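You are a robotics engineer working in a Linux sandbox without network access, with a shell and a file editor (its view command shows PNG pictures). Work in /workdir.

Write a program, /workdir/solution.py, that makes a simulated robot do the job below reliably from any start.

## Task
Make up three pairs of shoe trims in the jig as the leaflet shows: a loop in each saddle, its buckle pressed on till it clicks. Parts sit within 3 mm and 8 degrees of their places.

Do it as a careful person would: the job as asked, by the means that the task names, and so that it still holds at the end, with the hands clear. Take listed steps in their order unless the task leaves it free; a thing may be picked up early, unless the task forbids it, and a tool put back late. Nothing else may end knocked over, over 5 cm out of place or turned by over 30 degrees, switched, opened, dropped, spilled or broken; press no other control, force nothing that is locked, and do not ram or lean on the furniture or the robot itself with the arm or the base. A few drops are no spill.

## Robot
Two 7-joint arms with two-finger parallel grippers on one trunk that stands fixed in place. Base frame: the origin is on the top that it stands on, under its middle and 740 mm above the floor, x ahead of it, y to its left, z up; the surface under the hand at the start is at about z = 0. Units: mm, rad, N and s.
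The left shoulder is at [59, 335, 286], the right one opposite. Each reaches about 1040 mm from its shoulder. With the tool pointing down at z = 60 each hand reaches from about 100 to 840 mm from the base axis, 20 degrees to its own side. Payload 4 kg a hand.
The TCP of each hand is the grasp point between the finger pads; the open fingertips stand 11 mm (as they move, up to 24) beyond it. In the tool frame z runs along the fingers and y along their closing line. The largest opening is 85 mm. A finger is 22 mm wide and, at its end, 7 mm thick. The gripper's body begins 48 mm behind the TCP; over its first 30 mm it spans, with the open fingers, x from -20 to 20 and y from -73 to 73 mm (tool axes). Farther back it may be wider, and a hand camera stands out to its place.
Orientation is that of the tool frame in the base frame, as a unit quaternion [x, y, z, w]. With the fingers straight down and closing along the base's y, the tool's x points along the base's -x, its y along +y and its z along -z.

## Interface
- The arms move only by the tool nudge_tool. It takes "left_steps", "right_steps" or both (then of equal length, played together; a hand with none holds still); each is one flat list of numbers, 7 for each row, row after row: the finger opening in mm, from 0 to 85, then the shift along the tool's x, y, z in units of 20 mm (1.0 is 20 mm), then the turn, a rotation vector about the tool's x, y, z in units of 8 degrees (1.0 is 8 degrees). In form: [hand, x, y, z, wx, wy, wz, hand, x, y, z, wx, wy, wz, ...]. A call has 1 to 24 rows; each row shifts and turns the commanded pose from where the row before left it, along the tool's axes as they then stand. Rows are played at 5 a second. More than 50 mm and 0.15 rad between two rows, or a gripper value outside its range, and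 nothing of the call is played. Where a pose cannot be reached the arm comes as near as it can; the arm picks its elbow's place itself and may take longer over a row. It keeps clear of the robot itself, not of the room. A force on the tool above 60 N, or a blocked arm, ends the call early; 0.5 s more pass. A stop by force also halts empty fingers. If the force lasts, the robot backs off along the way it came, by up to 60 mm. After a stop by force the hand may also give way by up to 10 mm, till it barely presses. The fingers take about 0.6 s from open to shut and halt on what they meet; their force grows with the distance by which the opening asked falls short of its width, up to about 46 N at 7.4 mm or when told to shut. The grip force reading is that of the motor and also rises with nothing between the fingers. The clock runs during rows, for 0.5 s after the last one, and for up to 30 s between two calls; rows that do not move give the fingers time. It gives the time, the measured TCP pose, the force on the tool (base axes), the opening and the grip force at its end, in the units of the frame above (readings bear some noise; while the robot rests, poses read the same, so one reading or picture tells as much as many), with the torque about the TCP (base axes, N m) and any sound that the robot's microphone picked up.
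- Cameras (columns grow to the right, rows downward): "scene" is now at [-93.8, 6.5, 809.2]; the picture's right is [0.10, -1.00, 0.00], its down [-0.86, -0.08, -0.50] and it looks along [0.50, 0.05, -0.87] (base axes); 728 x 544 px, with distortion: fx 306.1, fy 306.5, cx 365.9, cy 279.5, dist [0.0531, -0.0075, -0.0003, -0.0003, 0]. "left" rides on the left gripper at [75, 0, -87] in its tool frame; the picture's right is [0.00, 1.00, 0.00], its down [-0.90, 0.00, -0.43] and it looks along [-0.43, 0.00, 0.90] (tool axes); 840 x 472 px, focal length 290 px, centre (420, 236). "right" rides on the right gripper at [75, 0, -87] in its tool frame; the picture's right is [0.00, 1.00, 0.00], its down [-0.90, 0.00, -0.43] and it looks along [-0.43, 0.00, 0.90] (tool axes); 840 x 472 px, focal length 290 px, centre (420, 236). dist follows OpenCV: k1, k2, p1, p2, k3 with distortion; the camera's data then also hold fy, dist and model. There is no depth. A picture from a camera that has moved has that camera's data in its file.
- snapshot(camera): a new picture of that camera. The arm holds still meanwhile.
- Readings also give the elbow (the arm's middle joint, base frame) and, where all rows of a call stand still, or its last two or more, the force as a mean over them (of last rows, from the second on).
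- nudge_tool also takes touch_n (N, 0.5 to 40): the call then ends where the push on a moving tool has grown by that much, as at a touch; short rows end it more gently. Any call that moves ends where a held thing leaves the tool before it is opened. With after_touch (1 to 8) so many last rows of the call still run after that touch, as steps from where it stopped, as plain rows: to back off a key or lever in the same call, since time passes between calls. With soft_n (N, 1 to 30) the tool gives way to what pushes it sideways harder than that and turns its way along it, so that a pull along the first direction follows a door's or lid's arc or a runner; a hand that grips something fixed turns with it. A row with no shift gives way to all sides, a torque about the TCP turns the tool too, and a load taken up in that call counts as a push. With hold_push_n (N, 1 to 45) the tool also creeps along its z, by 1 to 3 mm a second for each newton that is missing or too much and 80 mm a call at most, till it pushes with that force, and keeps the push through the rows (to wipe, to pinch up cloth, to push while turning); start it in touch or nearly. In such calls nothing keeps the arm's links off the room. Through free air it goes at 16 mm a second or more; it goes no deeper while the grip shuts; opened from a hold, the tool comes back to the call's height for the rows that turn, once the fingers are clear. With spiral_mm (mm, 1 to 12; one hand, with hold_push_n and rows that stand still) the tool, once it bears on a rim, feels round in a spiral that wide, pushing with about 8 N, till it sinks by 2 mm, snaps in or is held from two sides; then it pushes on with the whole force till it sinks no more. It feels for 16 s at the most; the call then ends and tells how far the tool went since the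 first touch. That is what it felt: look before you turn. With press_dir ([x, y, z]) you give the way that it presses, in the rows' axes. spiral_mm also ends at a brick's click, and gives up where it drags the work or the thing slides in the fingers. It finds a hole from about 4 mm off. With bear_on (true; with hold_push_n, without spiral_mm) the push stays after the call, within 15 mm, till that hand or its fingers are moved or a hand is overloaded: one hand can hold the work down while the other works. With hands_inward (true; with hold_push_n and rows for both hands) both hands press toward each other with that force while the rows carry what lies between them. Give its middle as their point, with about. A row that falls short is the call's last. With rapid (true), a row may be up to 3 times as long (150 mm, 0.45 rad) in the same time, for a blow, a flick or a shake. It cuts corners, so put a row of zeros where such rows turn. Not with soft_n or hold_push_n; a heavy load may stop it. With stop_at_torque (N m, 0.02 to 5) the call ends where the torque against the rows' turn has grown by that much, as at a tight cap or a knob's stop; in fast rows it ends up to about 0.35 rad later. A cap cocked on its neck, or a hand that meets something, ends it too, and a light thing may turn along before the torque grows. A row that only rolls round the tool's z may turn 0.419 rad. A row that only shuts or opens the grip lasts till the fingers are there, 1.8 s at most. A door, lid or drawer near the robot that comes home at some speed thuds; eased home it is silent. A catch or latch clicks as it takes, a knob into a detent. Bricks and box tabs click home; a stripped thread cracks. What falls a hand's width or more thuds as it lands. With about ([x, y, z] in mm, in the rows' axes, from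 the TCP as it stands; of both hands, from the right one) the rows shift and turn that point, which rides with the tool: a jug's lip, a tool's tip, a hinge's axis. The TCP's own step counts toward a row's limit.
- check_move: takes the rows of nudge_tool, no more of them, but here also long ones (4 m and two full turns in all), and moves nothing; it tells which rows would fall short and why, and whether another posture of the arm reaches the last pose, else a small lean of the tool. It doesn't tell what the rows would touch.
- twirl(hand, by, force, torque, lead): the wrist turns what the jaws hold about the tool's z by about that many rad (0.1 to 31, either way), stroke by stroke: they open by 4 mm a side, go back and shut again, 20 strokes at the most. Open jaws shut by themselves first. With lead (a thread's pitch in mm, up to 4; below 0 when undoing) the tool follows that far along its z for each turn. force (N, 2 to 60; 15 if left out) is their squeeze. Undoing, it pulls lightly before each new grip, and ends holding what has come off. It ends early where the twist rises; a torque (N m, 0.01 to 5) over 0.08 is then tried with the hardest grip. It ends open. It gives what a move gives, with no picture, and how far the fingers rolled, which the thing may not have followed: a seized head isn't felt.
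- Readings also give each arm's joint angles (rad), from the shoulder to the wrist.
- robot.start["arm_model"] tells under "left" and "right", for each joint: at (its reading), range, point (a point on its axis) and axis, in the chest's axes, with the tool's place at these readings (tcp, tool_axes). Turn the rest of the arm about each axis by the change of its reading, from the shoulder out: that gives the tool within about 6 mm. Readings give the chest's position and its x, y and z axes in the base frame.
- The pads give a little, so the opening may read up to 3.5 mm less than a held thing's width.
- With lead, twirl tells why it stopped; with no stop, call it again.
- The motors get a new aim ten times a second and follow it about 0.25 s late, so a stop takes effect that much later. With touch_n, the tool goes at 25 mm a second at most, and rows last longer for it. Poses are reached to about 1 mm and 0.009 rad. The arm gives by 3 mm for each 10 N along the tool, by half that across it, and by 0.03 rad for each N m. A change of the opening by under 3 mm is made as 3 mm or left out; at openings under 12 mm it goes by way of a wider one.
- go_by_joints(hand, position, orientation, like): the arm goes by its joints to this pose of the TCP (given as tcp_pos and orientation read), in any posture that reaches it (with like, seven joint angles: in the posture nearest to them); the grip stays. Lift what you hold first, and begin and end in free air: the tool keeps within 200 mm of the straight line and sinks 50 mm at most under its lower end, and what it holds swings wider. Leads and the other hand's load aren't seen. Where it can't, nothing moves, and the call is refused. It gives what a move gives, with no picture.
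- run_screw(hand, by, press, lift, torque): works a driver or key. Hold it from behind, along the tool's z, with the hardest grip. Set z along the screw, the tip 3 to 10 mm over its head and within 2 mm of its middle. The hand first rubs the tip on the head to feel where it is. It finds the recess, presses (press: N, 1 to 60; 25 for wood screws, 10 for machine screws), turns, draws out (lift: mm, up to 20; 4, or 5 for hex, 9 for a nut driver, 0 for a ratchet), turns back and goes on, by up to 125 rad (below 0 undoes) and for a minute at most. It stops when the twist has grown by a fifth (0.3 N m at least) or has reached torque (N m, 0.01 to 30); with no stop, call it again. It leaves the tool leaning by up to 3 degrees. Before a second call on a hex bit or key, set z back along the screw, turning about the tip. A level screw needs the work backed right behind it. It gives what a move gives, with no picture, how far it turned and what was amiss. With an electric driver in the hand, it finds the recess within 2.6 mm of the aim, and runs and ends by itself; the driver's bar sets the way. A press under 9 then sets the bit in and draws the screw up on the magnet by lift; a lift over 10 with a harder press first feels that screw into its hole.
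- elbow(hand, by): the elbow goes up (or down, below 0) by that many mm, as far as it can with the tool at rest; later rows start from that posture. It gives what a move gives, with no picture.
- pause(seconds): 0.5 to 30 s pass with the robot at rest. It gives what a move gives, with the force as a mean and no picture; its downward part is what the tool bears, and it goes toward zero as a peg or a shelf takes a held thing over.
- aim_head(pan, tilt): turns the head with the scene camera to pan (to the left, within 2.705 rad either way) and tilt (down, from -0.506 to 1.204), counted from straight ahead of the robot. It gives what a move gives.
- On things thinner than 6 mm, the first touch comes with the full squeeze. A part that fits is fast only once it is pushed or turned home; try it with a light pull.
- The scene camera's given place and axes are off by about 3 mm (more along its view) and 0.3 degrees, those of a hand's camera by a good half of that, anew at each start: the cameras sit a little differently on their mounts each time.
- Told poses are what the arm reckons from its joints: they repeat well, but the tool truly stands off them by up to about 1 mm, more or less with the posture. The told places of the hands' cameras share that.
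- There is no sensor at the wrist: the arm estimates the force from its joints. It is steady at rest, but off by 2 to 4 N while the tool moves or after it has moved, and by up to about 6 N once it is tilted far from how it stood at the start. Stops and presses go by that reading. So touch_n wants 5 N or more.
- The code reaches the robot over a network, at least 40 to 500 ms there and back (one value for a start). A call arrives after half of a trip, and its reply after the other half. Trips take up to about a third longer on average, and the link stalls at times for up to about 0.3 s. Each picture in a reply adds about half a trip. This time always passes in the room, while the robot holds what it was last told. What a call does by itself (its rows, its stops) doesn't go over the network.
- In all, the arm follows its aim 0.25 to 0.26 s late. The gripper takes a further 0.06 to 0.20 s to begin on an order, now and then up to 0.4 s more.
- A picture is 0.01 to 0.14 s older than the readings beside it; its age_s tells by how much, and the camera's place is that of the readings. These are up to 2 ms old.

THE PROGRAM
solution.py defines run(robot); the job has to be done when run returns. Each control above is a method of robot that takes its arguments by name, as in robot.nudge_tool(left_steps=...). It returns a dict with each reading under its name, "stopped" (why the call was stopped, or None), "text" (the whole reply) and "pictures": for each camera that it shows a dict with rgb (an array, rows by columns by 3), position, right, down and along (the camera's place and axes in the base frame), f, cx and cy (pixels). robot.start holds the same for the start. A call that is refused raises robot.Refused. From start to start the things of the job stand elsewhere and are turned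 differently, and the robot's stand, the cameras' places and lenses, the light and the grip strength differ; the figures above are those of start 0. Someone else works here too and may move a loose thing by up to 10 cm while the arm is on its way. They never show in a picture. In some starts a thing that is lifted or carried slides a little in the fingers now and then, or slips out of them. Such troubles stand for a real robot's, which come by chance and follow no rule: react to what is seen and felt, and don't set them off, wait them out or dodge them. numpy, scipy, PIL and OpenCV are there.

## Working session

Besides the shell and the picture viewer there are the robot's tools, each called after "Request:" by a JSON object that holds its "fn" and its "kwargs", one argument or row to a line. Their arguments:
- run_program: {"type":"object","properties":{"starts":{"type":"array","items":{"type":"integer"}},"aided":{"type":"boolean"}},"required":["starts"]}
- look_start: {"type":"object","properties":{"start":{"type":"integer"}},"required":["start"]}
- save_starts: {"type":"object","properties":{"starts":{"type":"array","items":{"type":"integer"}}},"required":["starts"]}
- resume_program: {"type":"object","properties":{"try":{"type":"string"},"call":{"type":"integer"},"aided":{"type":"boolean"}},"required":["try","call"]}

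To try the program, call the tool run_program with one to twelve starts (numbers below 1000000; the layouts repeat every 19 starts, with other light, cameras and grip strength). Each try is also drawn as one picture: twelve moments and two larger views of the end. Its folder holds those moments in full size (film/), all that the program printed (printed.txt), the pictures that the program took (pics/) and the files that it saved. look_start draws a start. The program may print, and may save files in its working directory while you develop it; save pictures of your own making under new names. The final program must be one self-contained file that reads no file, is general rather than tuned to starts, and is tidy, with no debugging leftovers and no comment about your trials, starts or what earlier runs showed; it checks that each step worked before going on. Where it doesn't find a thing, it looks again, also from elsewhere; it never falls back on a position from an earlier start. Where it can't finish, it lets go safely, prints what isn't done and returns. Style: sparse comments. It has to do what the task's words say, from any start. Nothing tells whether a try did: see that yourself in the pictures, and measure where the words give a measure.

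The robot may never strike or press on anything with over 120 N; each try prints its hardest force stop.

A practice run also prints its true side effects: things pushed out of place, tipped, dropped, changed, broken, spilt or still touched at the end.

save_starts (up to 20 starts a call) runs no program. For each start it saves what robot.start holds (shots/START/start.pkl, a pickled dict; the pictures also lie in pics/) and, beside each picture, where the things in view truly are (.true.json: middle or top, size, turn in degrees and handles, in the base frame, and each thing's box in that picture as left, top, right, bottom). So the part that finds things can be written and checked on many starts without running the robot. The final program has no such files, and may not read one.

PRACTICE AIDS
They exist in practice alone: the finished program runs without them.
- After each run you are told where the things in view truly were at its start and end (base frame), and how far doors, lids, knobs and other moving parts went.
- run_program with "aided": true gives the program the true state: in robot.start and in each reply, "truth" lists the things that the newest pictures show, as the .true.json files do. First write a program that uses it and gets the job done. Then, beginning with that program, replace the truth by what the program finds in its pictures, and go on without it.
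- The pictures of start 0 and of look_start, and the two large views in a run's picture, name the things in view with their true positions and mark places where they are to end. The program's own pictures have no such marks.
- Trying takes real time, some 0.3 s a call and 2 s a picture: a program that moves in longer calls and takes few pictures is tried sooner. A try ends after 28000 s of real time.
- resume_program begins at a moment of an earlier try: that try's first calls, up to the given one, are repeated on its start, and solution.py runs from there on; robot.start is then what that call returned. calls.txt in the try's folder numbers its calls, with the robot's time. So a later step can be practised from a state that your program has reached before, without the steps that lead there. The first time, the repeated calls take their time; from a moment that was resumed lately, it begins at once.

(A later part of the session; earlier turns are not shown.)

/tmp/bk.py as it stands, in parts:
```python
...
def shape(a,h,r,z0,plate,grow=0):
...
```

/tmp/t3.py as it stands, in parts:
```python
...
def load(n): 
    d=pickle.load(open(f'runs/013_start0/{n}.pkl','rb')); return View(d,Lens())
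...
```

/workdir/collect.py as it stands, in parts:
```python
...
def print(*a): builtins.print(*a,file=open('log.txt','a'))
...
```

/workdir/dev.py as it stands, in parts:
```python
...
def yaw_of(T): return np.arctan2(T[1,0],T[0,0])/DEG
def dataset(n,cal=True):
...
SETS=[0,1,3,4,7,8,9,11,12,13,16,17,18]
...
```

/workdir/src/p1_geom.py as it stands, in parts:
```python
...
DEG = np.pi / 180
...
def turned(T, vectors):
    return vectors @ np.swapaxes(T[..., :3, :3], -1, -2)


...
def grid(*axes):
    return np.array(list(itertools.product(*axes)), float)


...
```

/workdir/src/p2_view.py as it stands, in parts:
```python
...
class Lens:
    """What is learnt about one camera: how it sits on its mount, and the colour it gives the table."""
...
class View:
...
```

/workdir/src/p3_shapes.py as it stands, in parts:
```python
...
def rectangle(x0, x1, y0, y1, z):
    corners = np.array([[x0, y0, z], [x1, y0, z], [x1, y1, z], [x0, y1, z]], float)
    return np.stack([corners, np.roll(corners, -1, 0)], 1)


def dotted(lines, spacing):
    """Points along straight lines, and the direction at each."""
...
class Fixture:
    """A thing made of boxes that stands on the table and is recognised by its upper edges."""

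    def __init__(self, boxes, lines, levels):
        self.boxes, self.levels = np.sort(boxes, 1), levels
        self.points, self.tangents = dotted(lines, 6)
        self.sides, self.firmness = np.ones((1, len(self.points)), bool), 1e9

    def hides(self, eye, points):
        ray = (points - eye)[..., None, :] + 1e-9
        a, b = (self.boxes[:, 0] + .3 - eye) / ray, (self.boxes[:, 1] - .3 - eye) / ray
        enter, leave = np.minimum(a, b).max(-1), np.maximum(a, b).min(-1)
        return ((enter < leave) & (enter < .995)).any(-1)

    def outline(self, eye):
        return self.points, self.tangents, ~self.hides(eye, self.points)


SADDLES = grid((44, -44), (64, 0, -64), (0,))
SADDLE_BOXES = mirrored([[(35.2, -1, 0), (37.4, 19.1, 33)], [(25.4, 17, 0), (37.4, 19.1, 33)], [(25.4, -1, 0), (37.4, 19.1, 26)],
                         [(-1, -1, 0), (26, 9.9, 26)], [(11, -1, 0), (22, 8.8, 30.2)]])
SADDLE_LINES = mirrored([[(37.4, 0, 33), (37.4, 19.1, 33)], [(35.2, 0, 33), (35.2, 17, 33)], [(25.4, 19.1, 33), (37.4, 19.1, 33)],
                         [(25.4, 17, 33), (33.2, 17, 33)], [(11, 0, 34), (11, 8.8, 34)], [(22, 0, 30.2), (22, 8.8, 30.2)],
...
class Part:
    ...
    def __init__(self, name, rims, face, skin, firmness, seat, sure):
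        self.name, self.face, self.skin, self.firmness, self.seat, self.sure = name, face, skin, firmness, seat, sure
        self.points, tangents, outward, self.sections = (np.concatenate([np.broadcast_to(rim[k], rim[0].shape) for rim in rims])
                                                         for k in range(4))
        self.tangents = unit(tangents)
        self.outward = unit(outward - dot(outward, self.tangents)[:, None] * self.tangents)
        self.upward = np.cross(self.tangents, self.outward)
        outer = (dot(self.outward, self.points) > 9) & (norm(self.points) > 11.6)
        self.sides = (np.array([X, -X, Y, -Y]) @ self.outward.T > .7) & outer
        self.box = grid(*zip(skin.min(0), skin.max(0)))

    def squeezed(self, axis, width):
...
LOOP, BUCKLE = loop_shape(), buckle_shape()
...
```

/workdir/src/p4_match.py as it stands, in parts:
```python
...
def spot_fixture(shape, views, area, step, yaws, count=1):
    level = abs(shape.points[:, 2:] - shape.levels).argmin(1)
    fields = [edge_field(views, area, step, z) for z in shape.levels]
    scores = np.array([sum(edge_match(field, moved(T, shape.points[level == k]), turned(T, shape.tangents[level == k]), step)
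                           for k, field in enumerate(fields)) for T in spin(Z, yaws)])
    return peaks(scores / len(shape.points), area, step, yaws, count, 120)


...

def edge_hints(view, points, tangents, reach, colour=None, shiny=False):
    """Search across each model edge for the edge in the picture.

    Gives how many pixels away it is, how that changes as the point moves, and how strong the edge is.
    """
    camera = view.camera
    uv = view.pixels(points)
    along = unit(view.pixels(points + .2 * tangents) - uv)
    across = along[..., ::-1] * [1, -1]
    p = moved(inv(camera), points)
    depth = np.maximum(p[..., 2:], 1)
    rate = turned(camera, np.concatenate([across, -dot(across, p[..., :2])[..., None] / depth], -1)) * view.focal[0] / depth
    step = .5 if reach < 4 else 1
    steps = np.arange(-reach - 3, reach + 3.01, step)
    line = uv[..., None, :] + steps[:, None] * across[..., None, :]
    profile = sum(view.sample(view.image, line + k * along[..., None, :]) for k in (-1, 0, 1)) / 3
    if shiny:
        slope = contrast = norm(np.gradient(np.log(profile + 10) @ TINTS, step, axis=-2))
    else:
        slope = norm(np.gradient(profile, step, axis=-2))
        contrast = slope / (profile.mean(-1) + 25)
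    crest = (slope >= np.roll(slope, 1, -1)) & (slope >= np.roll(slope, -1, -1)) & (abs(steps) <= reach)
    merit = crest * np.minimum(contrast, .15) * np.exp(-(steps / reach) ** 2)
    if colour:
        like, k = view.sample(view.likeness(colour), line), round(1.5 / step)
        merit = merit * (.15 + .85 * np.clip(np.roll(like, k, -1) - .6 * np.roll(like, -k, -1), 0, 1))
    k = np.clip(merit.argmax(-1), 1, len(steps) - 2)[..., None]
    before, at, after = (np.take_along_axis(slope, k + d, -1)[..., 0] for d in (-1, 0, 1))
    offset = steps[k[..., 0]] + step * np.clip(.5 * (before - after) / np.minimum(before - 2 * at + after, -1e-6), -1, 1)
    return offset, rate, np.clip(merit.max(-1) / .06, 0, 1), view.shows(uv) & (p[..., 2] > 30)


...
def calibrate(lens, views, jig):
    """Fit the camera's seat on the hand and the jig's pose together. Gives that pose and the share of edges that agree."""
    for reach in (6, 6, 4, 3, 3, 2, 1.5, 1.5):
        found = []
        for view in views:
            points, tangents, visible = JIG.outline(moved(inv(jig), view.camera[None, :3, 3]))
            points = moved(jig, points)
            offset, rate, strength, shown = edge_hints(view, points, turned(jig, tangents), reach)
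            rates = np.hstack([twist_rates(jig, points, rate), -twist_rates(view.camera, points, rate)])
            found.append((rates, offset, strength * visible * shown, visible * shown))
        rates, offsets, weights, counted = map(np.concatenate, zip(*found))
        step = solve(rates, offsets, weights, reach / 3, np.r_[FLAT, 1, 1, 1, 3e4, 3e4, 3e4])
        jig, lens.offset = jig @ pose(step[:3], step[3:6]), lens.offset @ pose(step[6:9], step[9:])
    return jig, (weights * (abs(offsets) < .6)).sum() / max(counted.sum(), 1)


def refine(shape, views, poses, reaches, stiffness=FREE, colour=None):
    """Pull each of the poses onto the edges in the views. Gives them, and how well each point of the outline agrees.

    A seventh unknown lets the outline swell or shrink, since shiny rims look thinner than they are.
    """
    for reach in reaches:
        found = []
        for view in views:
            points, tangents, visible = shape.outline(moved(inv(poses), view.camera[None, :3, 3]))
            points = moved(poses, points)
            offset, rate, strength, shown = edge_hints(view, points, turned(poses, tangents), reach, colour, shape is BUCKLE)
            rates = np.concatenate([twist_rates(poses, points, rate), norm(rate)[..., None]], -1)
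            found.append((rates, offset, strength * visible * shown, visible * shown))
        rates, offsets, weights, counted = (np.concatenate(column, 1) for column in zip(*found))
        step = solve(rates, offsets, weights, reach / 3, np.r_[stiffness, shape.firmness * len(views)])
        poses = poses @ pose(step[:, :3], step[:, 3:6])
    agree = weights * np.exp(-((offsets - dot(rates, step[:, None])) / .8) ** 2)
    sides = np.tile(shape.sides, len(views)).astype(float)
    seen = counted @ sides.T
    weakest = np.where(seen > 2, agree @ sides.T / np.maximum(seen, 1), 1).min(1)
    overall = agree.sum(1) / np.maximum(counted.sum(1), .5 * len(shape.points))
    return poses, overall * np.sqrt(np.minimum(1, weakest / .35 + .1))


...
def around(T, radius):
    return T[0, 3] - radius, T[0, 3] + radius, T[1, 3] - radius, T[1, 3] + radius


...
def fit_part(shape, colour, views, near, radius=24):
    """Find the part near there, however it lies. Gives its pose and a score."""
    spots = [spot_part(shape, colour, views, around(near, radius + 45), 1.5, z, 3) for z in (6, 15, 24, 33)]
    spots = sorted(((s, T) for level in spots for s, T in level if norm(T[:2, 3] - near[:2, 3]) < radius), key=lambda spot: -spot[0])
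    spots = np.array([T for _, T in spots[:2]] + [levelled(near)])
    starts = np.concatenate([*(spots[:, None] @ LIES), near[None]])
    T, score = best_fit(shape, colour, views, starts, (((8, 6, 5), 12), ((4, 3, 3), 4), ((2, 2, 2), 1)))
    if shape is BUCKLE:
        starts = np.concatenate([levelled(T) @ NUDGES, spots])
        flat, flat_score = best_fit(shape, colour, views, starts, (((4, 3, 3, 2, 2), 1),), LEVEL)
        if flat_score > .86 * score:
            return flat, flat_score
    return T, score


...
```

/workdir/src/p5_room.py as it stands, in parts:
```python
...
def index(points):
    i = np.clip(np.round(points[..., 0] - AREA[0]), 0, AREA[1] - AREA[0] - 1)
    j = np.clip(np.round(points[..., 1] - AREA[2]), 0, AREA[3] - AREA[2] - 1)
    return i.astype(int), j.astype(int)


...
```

```bash
cd /workdir && cp src/p3_shapes.py /tmp/p3_old.py && python - <<'E'
def sub(path, a, b):
    s=open(path).read(); assert s.count(a)>=1,(path,a); open(path,'w').write(s.replace(a,b))
p='src/p3_shapes.py'
s=open(p).read()
a=s.index('SADDLE_LINES = '); b=s.index('REST = ')
s=s[:a]+'''SADDLE_RIMS = np.concatenate([rectangle(x - 1.1, x + 1.1, -17, 17, 33)[1::2] for x in (36.3, -36.3)]
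                             + [rectangle(x - 4.6, x + 4.6, y - 1.05, y + 1.05, 33)[::2] for x, y in grid((30, -30), (18.05, -18.05))])
JIG = Fixture(np.concatenate([[[(-106, -100, 0), (93, 100, 12)]]] + [SADDLE_BOXES + s for s in SADDLES]),
              np.concatenate([rectangle(-105.9, 93.1, -99.7, 99.7, 11.3), rectangle(-102.6, -86.5, -60, 60, 12.5)]
                             + [SADDLE_RIMS + s for s in SADDLES]), levels=(12, 33), bright_above=12)
'''+s[b:]
s=s.replace('''    """A thing made of boxes that stands on the table and is recognised by its upper edges."""

    def __init__(self, boxes, lines, levels):
        self.boxes, self.levels = np.sort(boxes, 1), levels
        self.points, self.tangents = dotted(lines, 6)
''','''    """A thing made of boxes that stands on the table and is recognised by its upper edges.

    Edges above a given height run anticlockwise round something bright.
    """

    def __init__(self, boxes, lines, levels, bright_above=np.inf):
        self.boxes, self.levels = np.sort(boxes, 1), levels
        self.points, self.tangents = dotted(lines, 6)
        self.bright = self.points[:, 2] > bright_above
''')
s=s.replace('''        self.box = grid(*zip(skin.min(0), skin.max(0)))
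''','''        self.box, self.bright = grid(*zip(skin.min(0), skin.max(0))), np.zeros(len(self.points), bool)
''')
open(p,'w').write(s)
p='src/p4_match.py'
sub(p,'def edge_hints(view, points, tangents, reach, colour=None, shiny=False):','def edge_hints(view, shape, points, tangents, reach, colour=None):')
sub(p,'    if shiny:\n','    if shape is BUCKLE:\n')
sub(p,'''    if colour:
        like''','''    merit[shape.bright[:, None] & (np.gradient(profile.sum(-1), axis=-1) < 0)] *= .1
    if colour:
        like''')
sub(p,'edge_hints(view, points, turned(jig, tangents), reach)','edge_hints(view, JIG, points, turned(jig, tangents), reach)')
sub(p,'edge_hints(view, points, turned(poses, tangents), reach, colour, shape is BUCKLE)','edge_hints(view, shape, points, turned(poses, tangents), reach, colour)')
E
cat > /tmp/j3.py <<'E'
import sys; sys.path.insert(0,'/workdir')
from dev import *
for n in SETS:
    d=dataset(n); s=''; c={}
    for arm in ('left','right'):
        V=[v for v in d['cal'] if v.arm==arm]; l=d['lens'][arm]; l.offset=np.eye(4)
        J,sc=calibrate(l,V,spot_fixture(JIG,V,around(d['jig'],150),1.5,np.arange(-4,5)*DEG)[0][1])
        s+=' | %s %s %.2f sc %.2f off %s'%(arm[0],J[:2,3],yaw_of(J),sc,l.offset[:3,3]); c[arm]=l.offset; c['jig']=J
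    pickle.dump(c,open(f'/tmp/cal{n}.pkl','wb'))
    print(n,s)
r=[]
for f in sorted(glob.glob('shots/*/start.pkl')):
    st=pickle.load(open(f,'rb')); scene=View(st['pictures']['scene'],Lens())
    (a,J),(b,_)=spot_fixture(JIG,[scene],(60,600,-650,650),2,np.arange(-45,46,3)*DEG,2)
    r.append('%s: %.2f %.2f %d,%d,%d'%(f.split('/')[1],a,b,*J[:2,3],yaw_of(J)))
print('; '.join(r))
E
python /tmp/j3.py | sed 's/  */ /g'
```

```text
0 | l [311.45 0.12] 0.15 sc 0.86 off [-2.33 -0.64 0.69] | r [309.54 -0.6 ] -0.15 sc 0.78 off [ 0.93 0.95 -0.78]
1 | l [310.65 99.52] -0.16 sc 0.70 off [ 0.66 -0.08 2.42] | r [312.28 98.52] -0.37 sc 0.88 off [-0.39 -2.74 5.19]
3 | l [260.8 50.23] 0.15 sc 0.80 off [0.78 1. 0.56] | r [260.43 50.33] 0.02 sc 0.78 off [ 0.18 -1.3 2.46]
4 | l [311.7 99.96] -0.14 sc 0.80 off [0.15 0.97 3.88] | r [310.21 99.41] -0.04 sc 0.91 off [ 0.13 -0.99 0.27]
7 | l [260.84 50.61] 0.30 sc 0.75 off [ 0.17 -0.99 -0.01] | r [260.72 49.56] -0.10 sc 0.78 off [ 1.23 -0.74 2.4 ]
8 | l [311.41 99.91] -0.08 sc 0.69 off [ 0.48 1.14 -1.46] | r [311.98 101.33] 0.02 sc 0.75 off [ 0.55 1.22 -0.74]
9 | l [261.51 49.87] 0.04 sc 0.80 off [ 0.33 -0.66 -0.87] | r [260.4 50.71] -0.27 sc 0.81 off [ 0.98 1.3 -0.65]
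11 | l [311.5 50.23] -0.01 sc 0.88 off [ 0.41 -1.94 0.77] | r [310.01 49.42] 0.14 sc 0.86 off [-0.99 -0.05 -1.75]
12 | l [311.19 -49.39] -0.08 sc 0.84 off [-0.4 -1.24 -0.88] | r [311.35 -50.75] 0.31 sc 0.80 off [ 0.33 -1.18 2.73]
13 | l [ 310.31 -299.31] 0.21 sc 0.76 off [-0.32 2.13 -4.55] | r [ 312.02 -300.83] 0.07 sc 0.86 off [0.88 1.22 0.25]
16 | l [261.59 49.81] -0.22 sc 0.77 off [ 2.56 -0.4 -0.66] | r [260.22 50.54] -0.06 sc 0.85 off [-1.19 2.96 0.64]
17 | l [311.75 0.38] 0.05 sc 0.90 off [-0.68 -0.84 3.23] | r [310.78 -0.85] -0.20 sc 0.86 off [-0.21 -0.32 -1.44]
18 | l [310.89 98.77] -0.09 sc 0.81 off [ 1.28 -1.51 1.35] | r [312.31 99.89] 0.30 sc 0.79 off [-1.42 0.86 3.03]
0: 0.66 0.24 310,0,0; 1: 0.61 0.22 316,98,0; 10: 0.73 0.26 308,44,0; 1017: 0.70 0.28 320,48,0; 11: 0.64 0.26 310,56,0; 12: 0.71 0.24 306,-52,0; 13: 0.64 0.29 310,-302,0; 14: 0.70 0.25 314,0,0; 15: 0.65 0.25 312,98,0; 16: 0.70 0.21 264,50,0; 17: 0.74 0.25 304,-4,0; 18: 0.62 0.25 310,96,0; 19: 0.68 0.23 306,-4,0; 2: 0.75 0.23 308,-50,0; 20: 0.56 0.22 312,106,0; 3: 0.64 0.21 268,50,0; 36: 0.72 0.24 312,-4,0; 39: 0.67 0.23 314,96,0; 4: 0.61 0.25 310,102,0; 5: 0.69 0.21 258,-46,0; 58: 0.57 0.21 312,100,0; 6: 0.67 0.22 312,4,0; 7: 0.66 0.21 268,50,0; 8: 0.67 0.24 314,96,0; 9: 0.66 0.21 266,50,0
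```

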